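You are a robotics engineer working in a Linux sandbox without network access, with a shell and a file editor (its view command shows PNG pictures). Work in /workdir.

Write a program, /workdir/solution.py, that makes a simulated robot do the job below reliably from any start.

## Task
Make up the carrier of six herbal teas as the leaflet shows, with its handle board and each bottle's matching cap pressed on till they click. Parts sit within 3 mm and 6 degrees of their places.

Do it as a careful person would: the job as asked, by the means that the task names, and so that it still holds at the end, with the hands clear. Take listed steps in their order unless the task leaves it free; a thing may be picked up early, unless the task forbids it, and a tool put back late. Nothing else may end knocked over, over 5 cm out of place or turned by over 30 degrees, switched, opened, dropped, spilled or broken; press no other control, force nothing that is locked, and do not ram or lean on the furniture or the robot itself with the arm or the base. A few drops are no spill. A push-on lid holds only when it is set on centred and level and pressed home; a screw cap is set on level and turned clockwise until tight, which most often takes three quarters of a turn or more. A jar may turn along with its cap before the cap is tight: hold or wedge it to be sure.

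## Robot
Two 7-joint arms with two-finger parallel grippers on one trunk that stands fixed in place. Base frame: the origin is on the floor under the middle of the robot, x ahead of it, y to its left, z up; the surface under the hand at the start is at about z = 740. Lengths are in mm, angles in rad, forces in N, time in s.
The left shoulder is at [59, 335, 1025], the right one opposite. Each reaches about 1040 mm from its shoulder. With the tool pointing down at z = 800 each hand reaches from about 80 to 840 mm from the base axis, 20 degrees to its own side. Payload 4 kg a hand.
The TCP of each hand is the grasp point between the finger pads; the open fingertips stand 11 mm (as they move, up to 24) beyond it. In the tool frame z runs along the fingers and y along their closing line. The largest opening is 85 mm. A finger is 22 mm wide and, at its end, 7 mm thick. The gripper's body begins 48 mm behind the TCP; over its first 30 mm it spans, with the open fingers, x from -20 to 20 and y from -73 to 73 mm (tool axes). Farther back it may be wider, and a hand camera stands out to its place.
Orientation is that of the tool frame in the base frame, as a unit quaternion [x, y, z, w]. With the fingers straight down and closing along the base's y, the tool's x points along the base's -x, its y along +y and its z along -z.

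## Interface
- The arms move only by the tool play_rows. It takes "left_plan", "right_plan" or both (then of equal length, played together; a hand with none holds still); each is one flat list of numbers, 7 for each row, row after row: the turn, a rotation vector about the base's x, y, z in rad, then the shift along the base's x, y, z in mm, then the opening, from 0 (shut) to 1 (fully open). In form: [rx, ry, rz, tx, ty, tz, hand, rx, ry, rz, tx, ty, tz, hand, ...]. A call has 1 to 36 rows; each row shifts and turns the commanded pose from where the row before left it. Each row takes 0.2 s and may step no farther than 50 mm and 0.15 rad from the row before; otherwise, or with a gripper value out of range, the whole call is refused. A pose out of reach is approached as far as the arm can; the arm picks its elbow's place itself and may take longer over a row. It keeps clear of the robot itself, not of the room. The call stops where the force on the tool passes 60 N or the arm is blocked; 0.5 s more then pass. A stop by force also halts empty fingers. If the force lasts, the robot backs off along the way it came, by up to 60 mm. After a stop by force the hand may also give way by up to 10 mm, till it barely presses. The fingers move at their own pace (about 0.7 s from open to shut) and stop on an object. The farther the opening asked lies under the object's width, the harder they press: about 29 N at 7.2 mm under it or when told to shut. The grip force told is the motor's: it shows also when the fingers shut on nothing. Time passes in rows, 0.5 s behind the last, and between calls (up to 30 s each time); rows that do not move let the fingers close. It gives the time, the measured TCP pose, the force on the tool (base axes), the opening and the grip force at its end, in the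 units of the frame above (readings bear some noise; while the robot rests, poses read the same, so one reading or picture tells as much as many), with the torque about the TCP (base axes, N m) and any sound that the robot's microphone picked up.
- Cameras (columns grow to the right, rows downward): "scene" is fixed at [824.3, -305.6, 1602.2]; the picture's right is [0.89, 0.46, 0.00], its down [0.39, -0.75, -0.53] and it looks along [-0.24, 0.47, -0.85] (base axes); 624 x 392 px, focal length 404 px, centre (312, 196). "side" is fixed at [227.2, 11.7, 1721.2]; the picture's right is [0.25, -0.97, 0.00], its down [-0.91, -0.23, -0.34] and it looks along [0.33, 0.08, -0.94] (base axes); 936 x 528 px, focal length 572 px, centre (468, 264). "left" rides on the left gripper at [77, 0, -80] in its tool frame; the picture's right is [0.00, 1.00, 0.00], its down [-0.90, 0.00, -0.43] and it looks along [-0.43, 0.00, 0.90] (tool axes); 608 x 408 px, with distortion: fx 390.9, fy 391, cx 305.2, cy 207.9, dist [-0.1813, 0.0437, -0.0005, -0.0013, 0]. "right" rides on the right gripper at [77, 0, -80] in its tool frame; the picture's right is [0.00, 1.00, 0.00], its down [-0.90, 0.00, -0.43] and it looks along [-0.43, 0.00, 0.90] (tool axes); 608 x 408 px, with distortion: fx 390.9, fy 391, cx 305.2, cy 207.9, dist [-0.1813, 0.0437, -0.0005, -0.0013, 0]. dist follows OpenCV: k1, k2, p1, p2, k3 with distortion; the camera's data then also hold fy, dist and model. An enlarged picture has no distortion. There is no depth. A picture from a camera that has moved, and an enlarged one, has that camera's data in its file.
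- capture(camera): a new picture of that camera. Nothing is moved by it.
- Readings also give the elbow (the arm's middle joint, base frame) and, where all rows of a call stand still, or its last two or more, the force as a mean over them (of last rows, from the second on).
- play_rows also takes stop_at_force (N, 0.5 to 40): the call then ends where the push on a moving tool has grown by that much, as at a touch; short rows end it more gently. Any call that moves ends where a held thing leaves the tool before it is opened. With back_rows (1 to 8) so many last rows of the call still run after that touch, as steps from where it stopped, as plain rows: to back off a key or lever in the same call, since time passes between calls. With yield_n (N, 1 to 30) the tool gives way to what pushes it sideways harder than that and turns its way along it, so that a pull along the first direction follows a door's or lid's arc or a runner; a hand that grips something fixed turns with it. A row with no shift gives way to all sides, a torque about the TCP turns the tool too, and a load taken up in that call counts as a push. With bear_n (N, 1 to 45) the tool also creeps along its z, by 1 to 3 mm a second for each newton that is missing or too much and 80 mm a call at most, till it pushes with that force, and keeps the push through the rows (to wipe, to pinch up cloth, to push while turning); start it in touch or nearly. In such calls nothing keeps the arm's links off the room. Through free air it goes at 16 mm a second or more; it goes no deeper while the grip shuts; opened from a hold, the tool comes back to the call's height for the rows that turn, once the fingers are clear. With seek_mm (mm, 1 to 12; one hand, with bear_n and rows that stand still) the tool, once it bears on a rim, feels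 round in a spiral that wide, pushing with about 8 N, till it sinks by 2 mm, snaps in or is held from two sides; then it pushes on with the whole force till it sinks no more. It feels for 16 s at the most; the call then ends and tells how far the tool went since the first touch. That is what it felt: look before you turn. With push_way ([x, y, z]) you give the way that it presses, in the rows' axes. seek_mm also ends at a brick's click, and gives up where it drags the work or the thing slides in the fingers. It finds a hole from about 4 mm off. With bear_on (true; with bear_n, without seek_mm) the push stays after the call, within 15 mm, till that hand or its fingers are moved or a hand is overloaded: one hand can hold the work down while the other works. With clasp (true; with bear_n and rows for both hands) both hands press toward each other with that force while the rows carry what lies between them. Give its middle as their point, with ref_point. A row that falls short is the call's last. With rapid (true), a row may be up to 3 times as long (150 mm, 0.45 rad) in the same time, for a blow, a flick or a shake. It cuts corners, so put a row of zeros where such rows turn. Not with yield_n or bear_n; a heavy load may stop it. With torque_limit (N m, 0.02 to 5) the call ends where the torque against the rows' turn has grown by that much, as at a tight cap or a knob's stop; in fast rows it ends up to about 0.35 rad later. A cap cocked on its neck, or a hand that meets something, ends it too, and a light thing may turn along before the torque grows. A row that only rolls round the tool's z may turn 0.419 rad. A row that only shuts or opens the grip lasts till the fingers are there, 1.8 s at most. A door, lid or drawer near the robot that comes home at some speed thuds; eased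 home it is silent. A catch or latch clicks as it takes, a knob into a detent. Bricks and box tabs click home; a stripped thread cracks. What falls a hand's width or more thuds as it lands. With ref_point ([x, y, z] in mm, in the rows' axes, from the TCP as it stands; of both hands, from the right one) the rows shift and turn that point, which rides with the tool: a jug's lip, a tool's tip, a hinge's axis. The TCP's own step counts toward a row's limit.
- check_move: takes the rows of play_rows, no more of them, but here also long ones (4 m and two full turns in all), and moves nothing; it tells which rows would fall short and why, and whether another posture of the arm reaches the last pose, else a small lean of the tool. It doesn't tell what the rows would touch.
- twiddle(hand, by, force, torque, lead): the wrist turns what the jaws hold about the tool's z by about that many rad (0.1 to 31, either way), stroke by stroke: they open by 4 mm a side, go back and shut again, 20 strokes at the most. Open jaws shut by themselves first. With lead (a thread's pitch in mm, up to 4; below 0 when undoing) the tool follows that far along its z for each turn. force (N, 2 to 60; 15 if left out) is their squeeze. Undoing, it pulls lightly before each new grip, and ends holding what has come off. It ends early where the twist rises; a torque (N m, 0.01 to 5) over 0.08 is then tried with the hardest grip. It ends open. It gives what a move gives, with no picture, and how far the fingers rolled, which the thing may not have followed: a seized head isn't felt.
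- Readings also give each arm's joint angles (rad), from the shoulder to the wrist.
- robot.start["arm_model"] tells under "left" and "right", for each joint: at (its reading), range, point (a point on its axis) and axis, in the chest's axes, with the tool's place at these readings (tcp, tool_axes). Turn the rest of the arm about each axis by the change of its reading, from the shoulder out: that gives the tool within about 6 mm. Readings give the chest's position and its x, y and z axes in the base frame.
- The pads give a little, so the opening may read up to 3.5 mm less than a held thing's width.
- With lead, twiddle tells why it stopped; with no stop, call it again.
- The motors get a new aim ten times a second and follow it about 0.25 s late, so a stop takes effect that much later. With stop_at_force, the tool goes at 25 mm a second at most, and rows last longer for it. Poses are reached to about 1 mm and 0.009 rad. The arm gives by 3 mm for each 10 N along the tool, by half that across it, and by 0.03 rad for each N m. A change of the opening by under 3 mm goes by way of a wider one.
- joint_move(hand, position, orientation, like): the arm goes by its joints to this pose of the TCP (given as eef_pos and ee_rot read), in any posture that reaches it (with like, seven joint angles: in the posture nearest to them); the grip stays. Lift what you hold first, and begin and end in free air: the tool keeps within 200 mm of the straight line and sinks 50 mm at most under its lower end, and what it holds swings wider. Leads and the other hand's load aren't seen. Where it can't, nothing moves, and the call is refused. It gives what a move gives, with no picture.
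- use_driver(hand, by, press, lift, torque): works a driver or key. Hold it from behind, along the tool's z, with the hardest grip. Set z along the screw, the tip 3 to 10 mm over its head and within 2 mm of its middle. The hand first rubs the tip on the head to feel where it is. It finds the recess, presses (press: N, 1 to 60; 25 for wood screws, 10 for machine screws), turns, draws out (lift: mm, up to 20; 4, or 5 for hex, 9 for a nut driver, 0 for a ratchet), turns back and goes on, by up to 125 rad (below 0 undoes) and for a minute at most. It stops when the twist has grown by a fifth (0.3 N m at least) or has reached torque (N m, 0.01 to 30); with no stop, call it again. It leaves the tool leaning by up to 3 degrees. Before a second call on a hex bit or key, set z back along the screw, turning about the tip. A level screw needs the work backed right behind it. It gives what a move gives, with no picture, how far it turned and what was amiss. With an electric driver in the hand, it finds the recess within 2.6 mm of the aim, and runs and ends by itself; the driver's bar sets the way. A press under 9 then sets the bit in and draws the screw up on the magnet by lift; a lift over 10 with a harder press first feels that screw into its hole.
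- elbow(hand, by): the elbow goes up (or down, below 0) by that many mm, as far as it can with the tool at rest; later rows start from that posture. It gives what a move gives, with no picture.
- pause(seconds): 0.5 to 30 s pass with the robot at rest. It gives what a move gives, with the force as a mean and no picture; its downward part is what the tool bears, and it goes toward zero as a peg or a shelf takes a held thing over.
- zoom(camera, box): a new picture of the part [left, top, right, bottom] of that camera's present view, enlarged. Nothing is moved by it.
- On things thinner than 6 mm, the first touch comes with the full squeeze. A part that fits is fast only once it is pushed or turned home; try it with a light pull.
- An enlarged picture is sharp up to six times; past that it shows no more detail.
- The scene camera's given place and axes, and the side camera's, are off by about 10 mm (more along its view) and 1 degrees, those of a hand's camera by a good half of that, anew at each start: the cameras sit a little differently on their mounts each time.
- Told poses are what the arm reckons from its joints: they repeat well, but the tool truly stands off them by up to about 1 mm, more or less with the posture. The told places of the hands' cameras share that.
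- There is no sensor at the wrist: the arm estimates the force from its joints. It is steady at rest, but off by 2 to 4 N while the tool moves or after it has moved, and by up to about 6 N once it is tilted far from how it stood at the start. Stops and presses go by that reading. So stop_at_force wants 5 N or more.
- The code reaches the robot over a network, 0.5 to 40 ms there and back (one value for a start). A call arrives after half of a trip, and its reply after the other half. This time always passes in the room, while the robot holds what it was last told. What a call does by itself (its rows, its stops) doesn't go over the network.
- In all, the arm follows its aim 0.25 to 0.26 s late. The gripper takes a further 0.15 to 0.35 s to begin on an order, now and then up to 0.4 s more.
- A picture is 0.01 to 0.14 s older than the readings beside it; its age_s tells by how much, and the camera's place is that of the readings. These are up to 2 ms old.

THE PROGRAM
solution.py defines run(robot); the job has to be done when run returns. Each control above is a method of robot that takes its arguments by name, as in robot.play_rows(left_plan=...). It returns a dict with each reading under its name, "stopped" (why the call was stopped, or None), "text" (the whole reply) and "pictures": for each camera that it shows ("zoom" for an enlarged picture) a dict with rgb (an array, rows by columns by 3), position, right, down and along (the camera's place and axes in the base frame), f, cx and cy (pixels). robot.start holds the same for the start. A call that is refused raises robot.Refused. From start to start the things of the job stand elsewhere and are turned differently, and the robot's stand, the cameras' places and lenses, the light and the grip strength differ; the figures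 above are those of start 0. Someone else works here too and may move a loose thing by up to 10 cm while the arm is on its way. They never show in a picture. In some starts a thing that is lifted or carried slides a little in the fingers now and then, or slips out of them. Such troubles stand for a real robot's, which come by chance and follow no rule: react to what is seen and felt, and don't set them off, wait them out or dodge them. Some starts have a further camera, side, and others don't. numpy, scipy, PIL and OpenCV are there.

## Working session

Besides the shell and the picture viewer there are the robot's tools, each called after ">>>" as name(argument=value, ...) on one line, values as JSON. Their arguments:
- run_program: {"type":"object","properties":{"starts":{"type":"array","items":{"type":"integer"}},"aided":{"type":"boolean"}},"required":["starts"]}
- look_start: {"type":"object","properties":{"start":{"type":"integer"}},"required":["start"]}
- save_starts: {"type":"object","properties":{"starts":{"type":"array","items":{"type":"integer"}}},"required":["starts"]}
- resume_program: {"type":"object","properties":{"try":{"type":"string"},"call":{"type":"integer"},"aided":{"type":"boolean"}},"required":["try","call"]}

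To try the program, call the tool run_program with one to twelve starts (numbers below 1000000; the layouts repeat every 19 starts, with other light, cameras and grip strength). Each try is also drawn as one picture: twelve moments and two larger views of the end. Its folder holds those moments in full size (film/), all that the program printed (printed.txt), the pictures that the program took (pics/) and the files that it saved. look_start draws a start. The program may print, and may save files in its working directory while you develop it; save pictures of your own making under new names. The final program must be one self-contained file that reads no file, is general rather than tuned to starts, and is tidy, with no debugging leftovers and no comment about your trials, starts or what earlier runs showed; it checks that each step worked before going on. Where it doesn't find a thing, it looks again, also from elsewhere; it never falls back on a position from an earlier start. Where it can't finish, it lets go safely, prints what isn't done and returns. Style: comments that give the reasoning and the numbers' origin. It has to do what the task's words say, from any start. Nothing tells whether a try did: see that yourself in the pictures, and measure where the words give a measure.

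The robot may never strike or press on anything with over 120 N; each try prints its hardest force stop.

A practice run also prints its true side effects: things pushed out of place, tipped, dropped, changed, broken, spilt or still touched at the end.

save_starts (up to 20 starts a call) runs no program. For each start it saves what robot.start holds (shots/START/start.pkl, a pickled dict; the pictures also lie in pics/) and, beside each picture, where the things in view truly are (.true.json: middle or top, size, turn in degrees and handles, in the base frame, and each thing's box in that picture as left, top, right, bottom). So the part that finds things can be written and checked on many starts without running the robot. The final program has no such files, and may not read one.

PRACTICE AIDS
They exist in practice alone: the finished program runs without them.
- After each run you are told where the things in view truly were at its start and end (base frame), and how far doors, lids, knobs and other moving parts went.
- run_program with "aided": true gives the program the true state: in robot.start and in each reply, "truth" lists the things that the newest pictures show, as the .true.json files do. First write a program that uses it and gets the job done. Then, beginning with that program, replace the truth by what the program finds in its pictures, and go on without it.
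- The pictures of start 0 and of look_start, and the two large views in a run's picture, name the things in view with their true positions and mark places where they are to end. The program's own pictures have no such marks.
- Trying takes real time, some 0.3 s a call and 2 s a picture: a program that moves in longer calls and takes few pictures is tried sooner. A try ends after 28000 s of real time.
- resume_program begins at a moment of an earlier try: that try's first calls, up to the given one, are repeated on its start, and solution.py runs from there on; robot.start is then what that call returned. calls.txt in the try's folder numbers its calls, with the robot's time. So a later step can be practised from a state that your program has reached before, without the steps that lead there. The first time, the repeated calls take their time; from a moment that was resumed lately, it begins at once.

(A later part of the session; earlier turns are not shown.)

>>> run_program(starts=[22,23,25,27,28,29,30,33,35,36], aided=true)

```text
start 22: the program ran to its end; ended at 54 s after 46 calls; force stops 0; side effects: none; picture: runs/008_start22/film.png
truly, at the start (base frame, mm): wooden bottle carrier middle [671.0, 121.0, 771.0], turned -102.0 degrees; short divider middle [749.0, -35.0, 777.0], turned 0.0 degrees; short divider middle [749.0, -75.0, 777.0], turned 0.0 degrees; yellow tea bottle middle [460.0, 211.0, 802.0], turned -3.0 degrees; yellow tea bottle middle [804.0, 373.0, 802.0], turned 43.0 degrees; red tea bottle middle [710.0, 314.0, 802.0], turned 27.0 degrees; red tea bottle middle [609.0, 375.0, 802.0], turned -5.0 degrees; green tea bottle middle [535.0, 173.0, 802.0], turned 19.0 degrees; green tea bottle middle [538.0,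 290.0, 802.0], turned 15.0 degrees; handle board middle [749.0, -115.0, 829.0], turned 0.0 degrees; yellow bottle cap middle [467.0, 60.0, 747.0], turned 115.0 degrees; yellow bottle cap middle [436.0, -117.0, 747.0], turned 91.0 degrees; red bottle cap middle [410.0, -50.0, 747.0], turned 52.0 degrees; red bottle cap middle [546.0, -23.0, 747.0], turned 91.0 degrees; green bottle cap middle [514.0, -181.0, 747.0], turned 124.0 degrees; green bottle cap middle [588.0, -136.0, 747.0], turned 92.0 degrees
truly, at the end (base frame, mm): wooden bottle carrier middle [671.0, 121.0, 771.0], turned -102.0 degrees; short divider middle [749.0, -35.0, 777.0], turned 0.0 degrees; short divider middle [749.0, -75.0, 777.0], turned 0.0 degrees; yellow tea bottle middle [460.0, 211.0, 802.0], turned -3.0 degrees; yellow tea bottle middle [804.0, 373.0, 802.0], turned 43.0 degrees; red tea bottle middle [710.0, 314.0, 802.0], turned 27.0 degrees; red tea bottle middle [609.0, 375.0, 802.0], turned -5.0 degrees; green tea bottle middle [535.0, 173.0, 802.0], turned 19.0 degrees; green tea bottle middle [538.0, 290.0, 802.0], turned 15.0 degrees; handle board middle [749.0, -115.0, 829.0], turned 0.0 degrees; yellow bottle cap middle [467.0, 60.0, 747.0], turned 115.0 degrees; yellow bottle cap middle [436.0, -117.0, 747.0], turned 91.0 degrees; red bottle cap middle [410.0, -50.0, 747.0], turned 52.0 degrees; red bottle cap middle [546.0, -23.0, 747.0], turned 91.0 degrees; green bottle cap middle [514.0, -181.0, 747.0], turned 124.0 degrees; green bottle cap middle [588.0, -136.0, 747.0], turned 92.0 degrees

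start 23: the program ran to its end; ended at 52 s after 43 calls; force stops 0; side effects: none; picture: runs/008_start23/film.png
truly, at the start (base frame, mm): wooden bottle carrier middle [631.0, 123.0, 771.0], turned -82.0 degrees; short divider middle [749.0, -35.0, 777.0], turned 0.0 degrees; short divider middle [749.0, -75.0, 777.0], turned 0.0 degrees; yellow tea bottle middle [470.0, 278.0, 802.0], turned -62.0 degrees; yellow tea bottle middle [727.0, 390.0, 802.0], turned 59.0 degrees; red tea bottle middle [703.0, 290.0, 802.0], turned 46.0 degrees; red tea bottle middle [642.0, 429.0, 802.0], turned 17.0 degrees; green tea bottle middle [571.0, 303.0, 802.0], turned 1.0 degrees; green tea bottle middle [450.0, 366.0, 802.0], turned -38.0 degrees; handle board middle [753.0, -115.0, 829.0], turned 0.0 degrees; yellow bottle cap middle [476.0, 48.0, 747.0], turned 77.0 degrees; yellow bottle cap middle [457.0, -190.0, 747.0], turned 105.0 degrees; red bottle cap middle [505.0, -89.0, 747.0], turned 97.0 degrees; red bottle cap middle [574.0, -27.0, 747.0], turned 73.0 degrees; green bottle cap middle [598.0, -167.0, 747.0], turned 81.0 degrees; green bottle cap middle [624.0, -105.0, 747.0], turned 79.0 degrees
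truly, at the end (base frame, mm): wooden bottle carrier middle [631.0, 123.0, 771.0], turned -82.0 degrees; short divider middle [749.0, -35.0, 777.0], turned 0.0 degrees; short divider middle [749.0, -75.0, 777.0], turned 0.0 degrees; yellow tea bottle middle [470.0, 278.0, 802.0], turned -62.0 degrees; yellow tea bottle middle [727.0, 390.0, 802.0], turned 59.0 degrees; red tea bottle middle [703.0, 290.0, 802.0], turned 46.0 degrees; red tea bottle middle [642.0, 429.0, 802.0], turned 17.0 degrees; green tea bottle middle [571.0, 303.0, 802.0], turned 1.0 degrees; green tea bottle middle [450.0, 366.0, 802.0], turned -38.0 degrees; handle board middle [753.0, -115.0, 829.0], turned 0.0 degrees; yellow bottle cap middle [476.0, 48.0, 747.0], turned 77.0 degrees; yellow bottle cap middle [457.0, -190.0, 747.0], turned 105.0 degrees; red bottle cap middle [505.0, -89.0, 747.0], turned 97.0 degrees; red bottle cap middle [574.0, -27.0, 747.0], turned 73.0 degrees; green bottle cap middle [598.0, -167.0, 747.0], turned 81.0 degrees; green bottle cap middle [624.0, -105.0, 747.0], turned 79.0 degrees

start 25: the program ran to its end; ended at 59 s after 46 calls; force stops 0; side effects: none; picture: runs/008_start25/film.png
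truly, at the start (base frame, mm): wooden bottle carrier middle [685.0, 117.0, 771.0], turned -98.0 degrees; short divider middle [749.0, -35.0, 777.0], turned 0.0 degrees; short divider middle [749.0, -75.0, 777.0], turned 0.0 degrees; yellow tea bottle middle [452.0, 230.0, 802.0], turned -73.0 degrees; yellow tea bottle middle [725.0, 406.0, 802.0], turned 51.0 degrees; red tea bottle middle [723.0, 289.0, 802.0], turned 39.0 degrees; red tea bottle middle [629.0, 420.0, 802.0], turned 48.0 degrees; green tea bottle middle [549.0, 247.0, 802.0], turned -16.0 degrees; green tea bottle middle [470.0, 361.0, 802.0], turned -40.0 degrees; handle board middle [749.0, -115.0, 829.0], turned 0.0 degrees; yellow bottle cap middle [647.0, -39.0, 747.0], turned 97.0 degrees; yellow bottle cap middle [420.0, -42.0, 747.0], turned 111.0 degrees; red bottle cap middle [517.0, -115.0, 747.0], turned 74.0 degrees; red bottle cap middle [547.0, 25.0, 747.0], turned 89.0 degrees; green bottle cap middle [688.0, -196.0, 747.0], turned 95.0 degrees; green bottle cap middle [613.0, -144.0, 747.0], turned 126.0 degrees
truly, at the end (base frame, mm): wooden bottle carrier middle [685.0, 117.0, 771.0], turned -98.0 degrees; short divider middle [749.0, -35.0, 777.0], turned 0.0 degrees; short divider middle [749.0, -75.0, 777.0], turned 0.0 degrees; yellow tea bottle middle [452.0, 230.0, 802.0], turned -73.0 degrees; yellow tea bottle middle [725.0, 406.0, 802.0], turned 51.0 degrees; red tea bottle middle [723.0, 289.0, 802.0], turned 39.0 degrees; red tea bottle middle [629.0, 420.0, 802.0], turned 48.0 degrees; green tea bottle middle [549.0, 247.0, 802.0], turned -16.0 degrees; green tea bottle middle [470.0, 361.0, 802.0], turned -40.0 degrees; handle board middle [749.0, -115.0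, 829.0], turned 0.0 degrees; yellow bottle cap middle [647.0, -39.0, 747.0], turned 97.0 degrees; yellow bottle cap middle [420.0, -42.0, 747.0], turned 111.0 degrees; red bottle cap middle [517.0, -115.0, 747.0], turned 74.0 degrees; red bottle cap middle [547.0, 25.0, 747.0], turned 89.0 degrees; green bottle cap middle [688.0, -196.0, 747.0], turned 95.0 degrees; green bottle cap middle [613.0, -144.0, 747.0], turned 126.0 degrees

start 27: the program ran to its end; ended at 54 s after 46 calls; force stops 0; side effects: none; picture: runs/008_start27/film.png
truly, at the start (base frame, mm): wooden bottle carrier middle [619.0, 126.0, 771.0], turned -93.0 degrees; short divider middle [749.0, -35.0, 777.0], turned 0.0 degrees; short divider middle [749.0, -75.0, 777.0], turned 0.0 degrees; yellow tea bottle middle [486.0, 240.0, 802.0], turned -45.0 degrees; yellow tea bottle middle [745.0, 408.0, 802.0], turned 48.0 degrees; red tea bottle middle [765.0, 174.0, 802.0], turned 44.0 degrees; red tea bottle middle [639.0, 400.0, 802.0], turned 30.0 degrees; green tea bottle middle [709.0, 297.0, 802.0], turned 23.0 degrees; green tea bottle middle [515.0, 334.0, 802.0], turned -7.0 degrees; handle board middle [749.0, -115.0, 829.0], turned 0.0 degrees; yellow bottle cap middle [650.0, -69.0, 747.0], turned 122.0 degrees; yellow bottle cap middle [426.0, -73.0, 747.0], turned 52.0 degrees; red bottle cap middle [426.0, 20.0, 747.0], turned 57.0 degrees; red bottle cap middle [439.0, 86.0, 747.0], turned 92.0 degrees; green bottle cap middle [517.0, -196.0, 747.0], turned 74.0 degrees; green bottle cap middle [493.0, -56.0, 747.0], turned 108.0 degrees
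truly, at the end (base frame, mm): wooden bottle carrier middle [619.0, 126.0, 771.0], turned -93.0 degrees; short divider middle [749.0, -35.0, 777.0], turned 0.0 degrees; short divider middle [749.0, -75.0, 777.0], turned 0.0 degrees; yellow tea bottle middle [486.0, 240.0, 802.0], turned -45.0 degrees; yellow tea bottle middle [745.0, 408.0, 802.0], turned 48.0 degrees; red tea bottle middle [765.0, 174.0, 802.0], turned 44.0 degrees; red tea bottle middle [639.0, 400.0, 802.0], turned 30.0 degrees; green tea bottle middle [709.0, 297.0, 802.0], turned 23.0 degrees; green tea bottle middle [515.0, 334.0, 802.0], turned -7.0 degrees; handle board middle [749.0, -115.0, 829.0], turned 0.0 degrees; yellow bottle cap middle [650.0, -69.0, 747.0], turned 122.0 degrees; yellow bottle cap middle [426.0, -73.0, 747.0], turned 52.0 degrees; red bottle cap middle [426.0, 20.0, 747.0], turned 57.0 degrees; red bottle cap middle [439.0, 86.0, 747.0], turned 92.0 degrees; green bottle cap middle [517.0, -196.0, 747.0], turned 74.0 degrees; green bottle cap middle [493.0, -56.0, 747.0], turned 108.0 degrees

start 28: the program ran to its end; ended at 55 s after 46 calls; force stops 0; side effects: none; picture: runs/008_start28/film.png
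truly, at the start (base frame, mm): wooden bottle carrier middle [654.0, 121.0, 771.0], turned -102.0 degrees; short divider middle [749.0, -35.0, 777.0], turned 0.0 degrees; short divider middle [749.0, -75.0, 777.0], turned 0.0 degrees; yellow tea bottle middle [534.0, 288.0, 802.0], turned -62.0 degrees; yellow tea bottle middle [725.0, 415.0, 802.0], turned 64.0 degrees; red tea bottle middle [713.0, 333.0, 802.0], turned 13.0 degrees; red tea bottle middle [623.0, 366.0, 802.0], turned 32.0 degrees; green tea bottle middle [615.0, 283.0, 802.0], turned 0.0 degrees; green tea bottle middle [448.0, 353.0, 802.0], turned 1.0 degrees; handle board middle [749.0, -115.0, 829.0], turned 0.0 degrees; yellow bottle cap middle [631.0, -39.0, 747.0], turned 66.0 degrees; yellow bottle cap middle [435.0, -177.0, 747.0], turned 74.0 degrees; red bottle cap middle [439.0, -27.0, 747.0], turned 103.0 degrees; red bottle cap middle [531.0, -22.0, 747.0], turned 94.0 degrees; green bottle cap middle [522.0, -164.0, 747.0], turned 76.0 degrees; green bottle cap middle [614.0, -123.0, 747.0], turned 75.0 degrees
truly, at the end (base frame, mm): wooden bottle carrier middle [654.0, 121.0, 771.0], turned -102.0 degrees; short divider middle [749.0, -35.0, 777.0], turned 0.0 degrees; short divider middle [749.0, -75.0, 777.0], turned 0.0 degrees; yellow tea bottle middle [534.0, 288.0, 802.0], turned -62.0 degrees; yellow tea bottle middle [725.0, 415.0, 802.0], turned 64.0 degrees; red tea bottle middle [713.0, 333.0, 802.0], turned 13.0 degrees; red tea bottle middle [623.0, 366.0, 802.0], turned 32.0 degrees; green tea bottle middle [615.0, 283.0, 802.0], turned 0.0 degrees; green tea bottle middle [448.0, 353.0, 802.0], turned 1.0 degrees; handle board middle [749.0, -115.0, 829.0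], turned 0.0 degrees; yellow bottle cap middle [631.0, -39.0, 747.0], turned 66.0 degrees; yellow bottle cap middle [435.0, -177.0, 747.0], turned 74.0 degrees; red bottle cap middle [439.0, -27.0, 747.0], turned 103.0 degrees; red bottle cap middle [531.0, -22.0, 747.0], turned 94.0 degrees; green bottle cap middle [522.0, -164.0, 747.0], turned 76.0 degrees; green bottle cap middle [614.0, -123.0, 747.0], turned 75.0 degrees

start 29: the program ran to its end; ended at 53 s after 46 calls; force stops 0; side effects: none; picture: runs/008_start29/film.png
truly, at the start (base frame, mm): wooden bottle carrier middle [698.0, 109.0, 771.0], turned -88.0 degrees; short divider middle [749.0, -35.0, 777.0], turned 0.0 degrees; short divider middle [749.0, -75.0, 777.0], turned 0.0 degrees; yellow tea bottle middle [452.0, 231.0, 802.0], turned -30.0 degrees; yellow tea bottle middle [741.0, 386.0, 802.0], turned 40.0 degrees; red tea bottle middle [738.0, 276.0, 802.0], turned 49.0 degrees; red tea bottle middle [616.0, 367.0, 802.0], turned 21.0 degrees; green tea bottle middle [539.0, 195.0, 802.0], turned 22.0 degrees; green tea bottle middle [439.0, 334.0, 802.0], turned -19.0 degrees; handle board middle [749.0, -115.0, 829.0], turned 0.0 degrees; yellow bottle cap middle [597.0, -40.0, 747.0], turned 100.0 degrees; yellow bottle cap middle [524.0, -155.0, 747.0], turned 88.0 degrees; red bottle cap middle [593.0, 18.0, 747.0], turned 94.0 degrees; red bottle cap middle [514.0, 31.0, 747.0], turned 67.0 degrees; green bottle cap middle [695.0, -167.0, 747.0], turned 125.0 degrees; green bottle cap middle [526.0, -42.0, 747.0], turned 77.0 degrees
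truly, at the end (base frame, mm): wooden bottle carrier middle [698.0, 109.0, 771.0], turned -88.0 degrees; short divider middle [749.0, -35.0, 777.0], turned 0.0 degrees; short divider middle [749.0, -75.0, 777.0], turned 0.0 degrees; yellow tea bottle middle [452.0, 231.0, 802.0], turned -30.0 degrees; yellow tea bottle middle [741.0, 386.0, 802.0], turned 40.0 degrees; red tea bottle middle [738.0, 276.0, 802.0], turned 49.0 degrees; red tea bottle middle [616.0, 367.0, 802.0], turned 21.0 degrees; green tea bottle middle [539.0, 195.0, 802.0], turned 22.0 degrees; green tea bottle middle [439.0, 334.0, 802.0], turned -19.0 degrees; handle board middle [749.0, -115.0, 829.0], turned 0.0 degrees; yellow bottle cap middle [597.0, -40.0, 747.0], turned 100.0 degrees; yellow bottle cap middle [524.0, -155.0, 747.0], turned 88.0 degrees; red bottle cap middle [593.0, 18.0, 747.0], turned 94.0 degrees; red bottle cap middle [514.0, 31.0, 747.0], turned 67.0 degrees; green bottle cap middle [695.0, -167.0, 747.0], turned 125.0 degrees; green bottle cap middle [526.0, -42.0, 747.0], turned 77.0 degrees

start 30: the program ran to its end; ended at 55 s after 46 calls; force stops 0; side effects: none; picture: runs/008_start30/film.png
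truly, at the start (base frame, mm): wooden bottle carrier middle [678.0, 111.0, 771.0], turned -84.0 degrees; short divider middle [749.0, -35.0, 777.0], turned 0.0 degrees; short divider middle [749.0, -75.0, 777.0], turned 0.0 degrees; yellow tea bottle middle [541.0, 242.0, 802.0], turned -69.0 degrees; yellow tea bottle middle [743.0, 407.0, 802.0], turned 51.0 degrees; red tea bottle middle [718.0, 306.0, 802.0], turned 47.0 degrees; red tea bottle middle [666.0, 383.0, 802.0], turned 0.0 degrees; green tea bottle middle [633.0, 282.0, 802.0], turned -3.0 degrees; green tea bottle middle [576.0, 372.0, 802.0], turned 5.0 degrees; handle board middle [749.0, -115.0, 829.0], turned 0.0 degrees; yellow bottle cap middle [608.0, -43.0, 747.0], turned 79.0 degrees; yellow bottle cap middle [431.0, -168.0, 747.0], turned 61.0 degrees; red bottle cap middle [454.0, 14.0, 747.0], turned 108.0 degrees; red bottle cap middle [422.0, 87.0, 747.0], turned 63.0 degrees; green bottle cap middle [660.0, -178.0, 747.0], turned 56.0 degrees; green bottle cap middle [480.0, -77.0, 747.0], turned 117.0 degrees
truly, at the end (base frame, mm): wooden bottle carrier middle [678.0, 111.0, 771.0], turned -84.0 degrees; short divider middle [749.0, -35.0, 777.0], turned 0.0 degrees; short divider middle [749.0, -75.0, 777.0], turned 0.0 degrees; yellow tea bottle middle [541.0, 242.0, 802.0], turned -69.0 degrees; yellow tea bottle middle [743.0, 407.0, 802.0], turned 51.0 degrees; red tea bottle middle [718.0, 306.0, 802.0], turned 47.0 degrees; red tea bottle middle [666.0, 383.0, 802.0], turned 0.0 degrees; green tea bottle middle [633.0, 282.0, 802.0], turned -3.0 degrees; green tea bottle middle [576.0, 372.0, 802.0], turned 5.0 degrees; handle board middle [749.0, -115.0, 829.0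], turned 0.0 degrees; yellow bottle cap middle [608.0, -43.0, 747.0], turned 79.0 degrees; yellow bottle cap middle [431.0, -168.0, 747.0], turned 61.0 degrees; red bottle cap middle [454.0, 14.0, 747.0], turned 108.0 degrees; red bottle cap middle [422.0, 87.0, 747.0], turned 63.0 degrees; green bottle cap middle [660.0, -178.0, 747.0], turned 56.0 degrees; green bottle cap middle [480.0, -77.0, 747.0], turned 117.0 degrees

start 33: the program ran to its end; ended at 50 s after 43 calls; force stops 0; side effects: none; picture: runs/008_start33/film.png
truly, at the start (base frame, mm): wooden bottle carrier middle [685.0, 113.0, 771.0], turned -87.0 degrees; short divider middle [749.0, -35.0, 777.0], turned 0.0 degrees; short divider middle [749.0, -75.0, 777.0], turned 0.0 degrees; yellow tea bottle middle [412.0, 182.0, 802.0], turned -24.0 degrees; yellow tea bottle middle [719.0, 412.0, 802.0], turned 33.0 degrees; red tea bottle middle [710.0, 326.0, 802.0], turned 34.0 degrees; red tea bottle middle [618.0, 388.0, 802.0], turned 6.0 degrees; green tea bottle middle [543.0, 167.0, 802.0], turned 34.0 degrees; green tea bottle middle [517.0, 298.0, 802.0], turned -6.0 degrees; handle board middle [749.0, -115.0, 829.0], turned 0.0 degrees; yellow bottle cap middle [571.0, 76.0, 747.0], turned 57.0 degrees; yellow bottle cap middle [416.0, -120.0, 747.0], turned 63.0 degrees; red bottle cap middle [414.0, -39.0, 747.0], turned 68.0 degrees; red bottle cap middle [501.0, -81.0, 747.0], turned 65.0 degrees; green bottle cap middle [637.0, -187.0, 747.0], turned 108.0 degrees; green bottle cap middle [636.0, -68.0, 747.0], turned 70.0 degrees
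truly, at the end (base frame, mm): wooden bottle carrier middle [685.0, 113.0, 771.0], turned -87.0 degrees; short divider middle [749.0, -35.0, 777.0], turned 0.0 degrees; short divider middle [749.0, -75.0, 777.0], turned 0.0 degrees; yellow tea bottle middle [412.0, 182.0, 802.0], turned -24.0 degrees; yellow tea bottle middle [719.0, 412.0, 802.0], turned 33.0 degrees; red tea bottle middle [710.0, 326.0, 802.0], turned 34.0 degrees; red tea bottle middle [618.0, 388.0, 802.0], turned 6.0 degrees; green tea bottle middle [543.0, 167.0, 802.0], turned 34.0 degrees; green tea bottle middle [517.0, 298.0, 802.0], turned -6.0 degrees; handle board middle [749.0, -115.0, 829.0], turned 0.0 degrees; yellow bottle cap middle [571.0, 76.0, 747.0], turned 57.0 degrees; yellow bottle cap middle [416.0, -120.0, 747.0], turned 63.0 degrees; red bottle cap middle [414.0, -39.0, 747.0], turned 68.0 degrees; red bottle cap middle [501.0, -81.0, 747.0], turned 65.0 degrees; green bottle cap middle [637.0, -187.0, 747.0], turned 108.0 degrees; green bottle cap middle [636.0, -68.0, 747.0], turned 70.0 degrees

start 35: the program ran to its end; ended at 57 s after 46 calls; force stops 0; side effects: none; picture: runs/008_start35/film.png
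truly, at the start (base frame, mm): wooden bottle carrier middle [616.0, 120.0, 771.0], turned -84.0 degrees; short divider middle [749.0, -35.0, 777.0], turned 0.0 degrees; short divider middle [749.0, -75.0, 777.0], turned 0.0 degrees; yellow tea bottle middle [538.0, 296.0, 802.0], turned -16.0 degrees; yellow tea bottle middle [736.0, 383.0, 802.0], turned 26.0 degrees; red tea bottle middle [787.0, 241.0, 802.0], turned 10.0 degrees; red tea bottle middle [630.0, 386.0, 802.0], turned 6.0 degrees; green tea bottle middle [673.0, 293.0, 802.0], turned -3.0 degrees; green tea bottle middle [509.0, 385.0, 802.0], turned 11.0 degrees; handle board middle [749.0, -115.0, 829.0], turned 0.0 degrees; yellow bottle cap middle [482.0, 48.0, 747.0], turned 112.0 degrees; yellow bottle cap middle [475.0, -178.0, 747.0], turned 74.0 degrees; red bottle cap middle [385.0, -15.0, 747.0], turned 74.0 degrees; red bottle cap middle [520.0, -92.0, 747.0], turned 99.0 degrees; green bottle cap middle [707.0, -163.0, 747.0], turned 101.0 degrees; green bottle cap middle [482.0, -25.0, 747.0], turned 79.0 degrees
truly, at the end (base frame, mm): wooden bottle carrier middle [616.0, 120.0, 771.0], turned -84.0 degrees; short divider middle [749.0, -35.0, 777.0], turned 0.0 degrees; short divider middle [749.0, -75.0, 777.0], turned 0.0 degrees; yellow tea bottle middle [538.0, 296.0, 802.0], turned -16.0 degrees; yellow tea bottle middle [736.0, 383.0, 802.0], turned 26.0 degrees; red tea bottle middle [787.0, 241.0, 802.0], turned 10.0 degrees; red tea bottle middle [630.0, 386.0, 802.0], turned 6.0 degrees; green tea bottle middle [673.0, 293.0, 802.0], turned -3.0 degrees; green tea bottle middle [509.0, 385.0, 802.0], turned 11.0 degrees; handle board middle [749.0, -115.0, 829.0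], turned 0.0 degrees; yellow bottle cap middle [482.0, 48.0, 747.0], turned 112.0 degrees; yellow bottle cap middle [475.0, -178.0, 747.0], turned 74.0 degrees; red bottle cap middle [385.0, -15.0, 747.0], turned 74.0 degrees; red bottle cap middle [520.0, -92.0, 747.0], turned 99.0 degrees; green bottle cap middle [707.0, -163.0, 747.0], turned 101.0 degrees; green bottle cap middle [482.0, -25.0, 747.0], turned 79.0 degrees

start 36: the program ran to its end; ended at 57 s after 46 calls; force stops 0; side effects: none; picture: runs/008_start36/film.png
truly, at the start (base frame, mm): wooden bottle carrier middle [614.0, 106.0, 771.0], turned -87.0 degrees; short divider middle [749.0, -35.0, 777.0], turned 0.0 degrees; short divider middle [749.0, -75.0, 777.0], turned 0.0 degrees; yellow tea bottle middle [468.0, 211.0, 802.0], turned -65.0 degrees; yellow tea bottle middle [745.0, 387.0, 802.0], turned 32.0 degrees; red tea bottle middle [735.0, 292.0, 802.0], turned 47.0 degrees; red tea bottle middle [656.0, 405.0, 802.0], turned 9.0 degrees; green tea bottle middle [624.0, 316.0, 802.0], turned -9.0 degrees; green tea bottle middle [400.0, 323.0, 802.0], turned -27.0 degrees; handle board middle [749.0, -115.0, 829.0], turned 0.0 degrees; yellow bottle cap middle [482.0, 79.0, 747.0], turned 81.0 degrees; yellow bottle cap middle [508.0, -203.0, 747.0], turned 67.0 degrees; red bottle cap middle [396.0, -48.0, 747.0], turned 103.0 degrees; red bottle cap middle [466.0, 10.0, 747.0], turned 68.0 degrees; green bottle cap middle [478.0, -114.0, 747.0], turned 122.0 degrees; green bottle cap middle [594.0, -72.0, 747.0], turned 94.0 degrees
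truly, at the end (base frame, mm): wooden bottle carrier middle [614.0, 106.0, 771.0], turned -87.0 degrees; short divider middle [749.0, -35.0, 777.0], turned 0.0 degrees; short divider middle [749.0, -75.0, 777.0], turned 0.0 degrees; yellow tea bottle middle [468.0, 211.0, 802.0], turned -65.0 degrees; yellow tea bottle middle [745.0, 387.0, 802.0], turned 32.0 degrees; red tea bottle middle [735.0, 292.0, 802.0], turned 47.0 degrees; red tea bottle middle [656.0, 405.0, 802.0], turned 9.0 degrees; green tea bottle middle [624.0, 316.0, 802.0], turned -9.0 degrees; green tea bottle middle [400.0, 323.0, 802.0], turned -27.0 degrees; handle board middle [749.0, -115.0, 829.0], turned 0.0 degrees; yellow bottle cap middle [482.0, 79.0, 747.0], turned 81.0 degrees; yellow bottle cap middle [508.0, -203.0, 747.0], turned 67.0 degrees; red bottle cap middle [396.0, -48.0, 747.0], turned 103.0 degrees; red bottle cap middle [466.0, 10.0, 747.0], turned 68.0 degrees; green bottle cap middle [478.0, -114.0, 747.0], turned 122.0 degrees; green bottle cap middle [594.0, -72.0, 747.0], turned 94.0 degrees
```

```bash
cd /workdir && ls -la . dev dev/src runs && cat dev/src/10_motion.py
```

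```text
.:
total 44
drwxr-xr-x  8 agent agent 4096 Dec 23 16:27 .
drwxr-xr-x 22 root  root  4096 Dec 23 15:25 ..
drwxr-xr-x  3 agent agent 4096 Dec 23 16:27 dev
drwxr-xr-x  2 agent agent 4096 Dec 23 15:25 pics
drwxr-xr-x 36 agent agent 4096 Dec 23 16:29 runs
drwxr-xr-x 21 agent agent 4096 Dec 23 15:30 shots
-rw-r--r--  1 agent agent 7689 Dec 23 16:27 solution.py
drwxr-xr-x  3 agent agent 4096 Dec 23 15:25 start0
drwxr-xr-x  2 agent agent 4096 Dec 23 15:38 v

dev:
total 48
drwxr-xr-x 3 agent agent 4096 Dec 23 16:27 .
drwxr-xr-x 8 agent agent 4096 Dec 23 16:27 ..
-rw-r--r-- 1 agent agent 7114 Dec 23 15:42 aided1.py
-rw-r--r-- 1 agent agent 7689 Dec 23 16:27 collect1.py
-rw-r--r-- 1 agent agent  327 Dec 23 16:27 load.py
-rw-r--r-- 1 agent agent  904 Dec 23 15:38 mont.py
-rw-r--r-- 1 agent agent 1233 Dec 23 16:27 recorder.py
-rw-r--r-- 1 agent agent 1252 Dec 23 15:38 rect.py
drwxr-xr-x 2 agent agent 4096 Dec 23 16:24 src
-rw-r--r-- 1 agent agent 2345 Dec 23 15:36 x_base.py

dev/src:
total 16
drwxr-xr-x 2 agent agent 4096 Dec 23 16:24 .
drwxr-xr-x 3 agent agent 4096 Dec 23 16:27 ..
-rw-r--r-- 1 agent agent 4765 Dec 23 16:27 10_motion.py

runs:
total 144
drwxr-xr-x 36 agent agent 4096 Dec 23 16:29 .
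drwxr-xr-x  8 agent agent 4096 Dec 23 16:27 ..
drwxr-xr-x  4 agent agent 4096 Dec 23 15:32 002_start0
drwxr-xr-x  4 agent agent 4096 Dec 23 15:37 003_start0
drwxr-xr-x  4 agent agent 4096 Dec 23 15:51 004_start0
drwxr-xr-x  4 agent agent 4096 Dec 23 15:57 005_start1
drwxr-xr-x  4 agent agent 4096 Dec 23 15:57 005_start2
drwxr-xr-x  4 agent agent 4096 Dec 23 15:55 005_start3
drwxr-xr-x  4 agent agent 4096 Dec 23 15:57 005_start4
drwxr-xr-x  4 agent agent 4096 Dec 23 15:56 005_start5
drwxr-xr-x  4 agent agent 4096 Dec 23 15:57 005_start6
drwxr-xr-x  4 agent agent 4096 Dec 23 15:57 005_start7
drwxr-xr-x  4 agent agent 4096 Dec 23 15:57 005_start8
drwxr-xr-x  4 agent agent 4096 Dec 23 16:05 006_start8
drwxr-xr-x  4 agent agent 4096 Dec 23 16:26 007_start22
drwxr-xr-x  4 agent agent 4096 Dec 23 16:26 007_start23
drwxr-xr-x  4 agent agent 4096 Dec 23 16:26 007_start24
drwxr-xr-x  4 agent agent 4096 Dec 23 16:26 007_start25
drwxr-xr-x  4 agent agent 4096 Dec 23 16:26 007_start27
drwxr-xr-x  4 agent agent 4096 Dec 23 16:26 007_start28
drwxr-xr-x  4 agent agent 4096 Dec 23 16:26 007_start29
drwxr-xr-x  4 agent agent 4096 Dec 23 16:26 007_start30
drwxr-xr-x  4 agent agent 4096 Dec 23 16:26 007_start33
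drwxr-xr-x  4 agent agent 4096 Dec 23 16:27 007_start35
drwxr-xr-x  4 agent agent 4096 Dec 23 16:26 007_start36
drwxr-xr-x  4 agent agent 4096 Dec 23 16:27 007_start37
drwxr-xr-x  4 agent agent 4096 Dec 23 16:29 008_start22
drwxr-xr-x  4 agent agent 4096 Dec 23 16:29 008_start23
drwxr-xr-x  4 agent agent 4096 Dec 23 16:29 008_start25
drwxr-xr-x  4 agent agent 4096 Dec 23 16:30 008_start27
drwxr-xr-x  4 agent agent 4096 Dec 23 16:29 008_start28
drwxr-xr-x  4 agent agent 4096 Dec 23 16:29 008_start29
drwxr-xr-x  4 agent agent 4096 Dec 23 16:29 008_start30
drwxr-xr-x  4 agent agent 4096 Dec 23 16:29 008_start33
drwxr-xr-x  4 agent agent 4096 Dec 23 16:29 008_start35
drwxr-xr-x  4 agent agent 4096 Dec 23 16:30 008_start36


# ---------------------------------------------------------------- the arms

def tool(yaw, tilt):
    """Tool axes (columns): fingers down, camera on the far side, turned by yaw
    about the vertical, the wrist leaning back by tilt about the closing line."""
    return (Rot.from_euler('z', yaw, degrees=True) * Rot.from_euler('y', -tilt, degrees=True)
            * Rot.from_euler('x', 180, degrees=True)).as_matrix()


def rotvec(R):
    return Rot.from_matrix(R).as_rotvec()


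def turn(vector):
    return Rot.from_rotvec(vector).as_matrix()


class Hand:
    """One arm. Rows move the commanded pose, which the robot keeps from call to
    call and follows with a small chance error. So that pose is kept here too:
    steering by the readings would only add one chance error to the next."""

    def __init__(self, robot, side):
        self.robot, self.side = robot, side
        self.read(robot.start)
        self.aim, self.aim_rot = self.pos.copy(), self.rot.copy()
        self.ask = self.opening
        self.clicked = False
        self.moves = 0

    def read(self, reply):
        s = self.side
        self.pos = np.array(reply[s + '_eef_pos'], float)
        self.rot = Rot.from_quat(reply[s + '_ee_rot']).as_matrix()
        self.force = np.array(reply[s + '_force'], float)
        self.opening = float(reply[s + '_opening'])
        self.joints = reply[s + '_joint angles']
        self.stopped = reply.get('stopped')

    def play(self, steps, **options):
        """Plays (turn, shift) rows; True if they all ran."""
        for k in range(0, len(steps), 36):
            part = steps[k:k + 36]
            grip = min(1.0, self.ask / 85.0)
            plan = [float(v) for spin, shift in part for v in (*spin, *shift, grip)]
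            reply = self.robot.play_rows(**{self.side + '_plan': plan}, **options)
            self.read(reply)
            self.clicked |= any(line.startswith('heard') and ('snap' in line or 'click' in line)
                                for line in reply['text'].splitlines())
            if self.stopped:
                # After a touch the aim stays on the rows' line, else it is the reading.
                way = sum(np.asarray(shift, float) for _, shift in part)
                if 'line' in self.stopped and np.any(way) and not any(np.any(s) for s, _ in part):
                    self.aim = self.aim + way * ((self.pos - self.aim) @ way) / (way @ way)
                else:
                    self.aim, self.aim_rot = self.pos.copy(), self.rot.copy()
                self.moves = 1
                return False
            for spin, shift in part:
                self.aim = self.aim + shift
                self.aim_rot = turn(spin) @ self.aim_rot
        return True

    def steps_to(self, start, start_rot, goal, goal_rot, pace):
        """Rows along a straight line, eased at both ends; the limits are 50 mm and 0.15 rad."""
        shift, spin = goal - start, rotvec(goal_rot @ start_rot.T)
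        rows = max(np.linalg.norm(shift) / pace, np.linalg.norm(spin) / (pace * 0.003))
        share = np.ones(int(np.ceil(rows + 1.0)) if rows > 0.4 else 1)
        if len(share) > 2:
            share[[0, -1]] = 0.5
        return [(spin * s, shift * s) for s in share / share.sum()]

    def go(self, *poses, opening=None, pace=45.0, **options):
        """Goes through free air by straight legs; a pose is a place or (place, axes)."""
        if opening is not None:
            self.ask = opening
        steps, at, at_rot = [], self.aim, self.aim_rot
        for pose in poses:
            goal, goal_rot = pose if isinstance(pose, tuple) else (pose, at_rot)
            goal = np.asarray(goal, float)
            steps += self.steps_to(at, at_rot, goal, goal_rot, pace)
            at, at_rot = goal, goal_rot
        if not self.play(steps, **options):
            return False
        if np.linalg.norm(self.pos - at) > 3.0 or np.linalg.norm(rotvec(self.rot @ at_rot.T)) > 0.03:
            self.aim, self.aim_rot = self.pos.copy(), self.rot.copy()
            return False
        # The kept aim began as one reading: a running mean of the later ones trues it.
        self.moves += 1
        share = max(0.12, 1.0 / (self.moves + 1))
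        self.aim = self.aim + share * (self.pos - self.aim)
        self.aim_rot = turn(share * rotvec(self.rot @ self.aim_rot.T)) @ self.aim_rot
        return True

    def feel(self, shift, force, pace):
        """Moves by shift, pace mm a row, until a touch; True if it touched."""
        n = max(1, int(np.ceil(np.linalg.norm(shift) / pace)))
        return not self.play([(np.zeros(3), np.asarray(shift, float) / n)] * n, stop_at_force=force)

    def grip(self, opening):
        self.ask = opening
        self.play([(np.zeros(3), np.zeros(3))] * 2)
```

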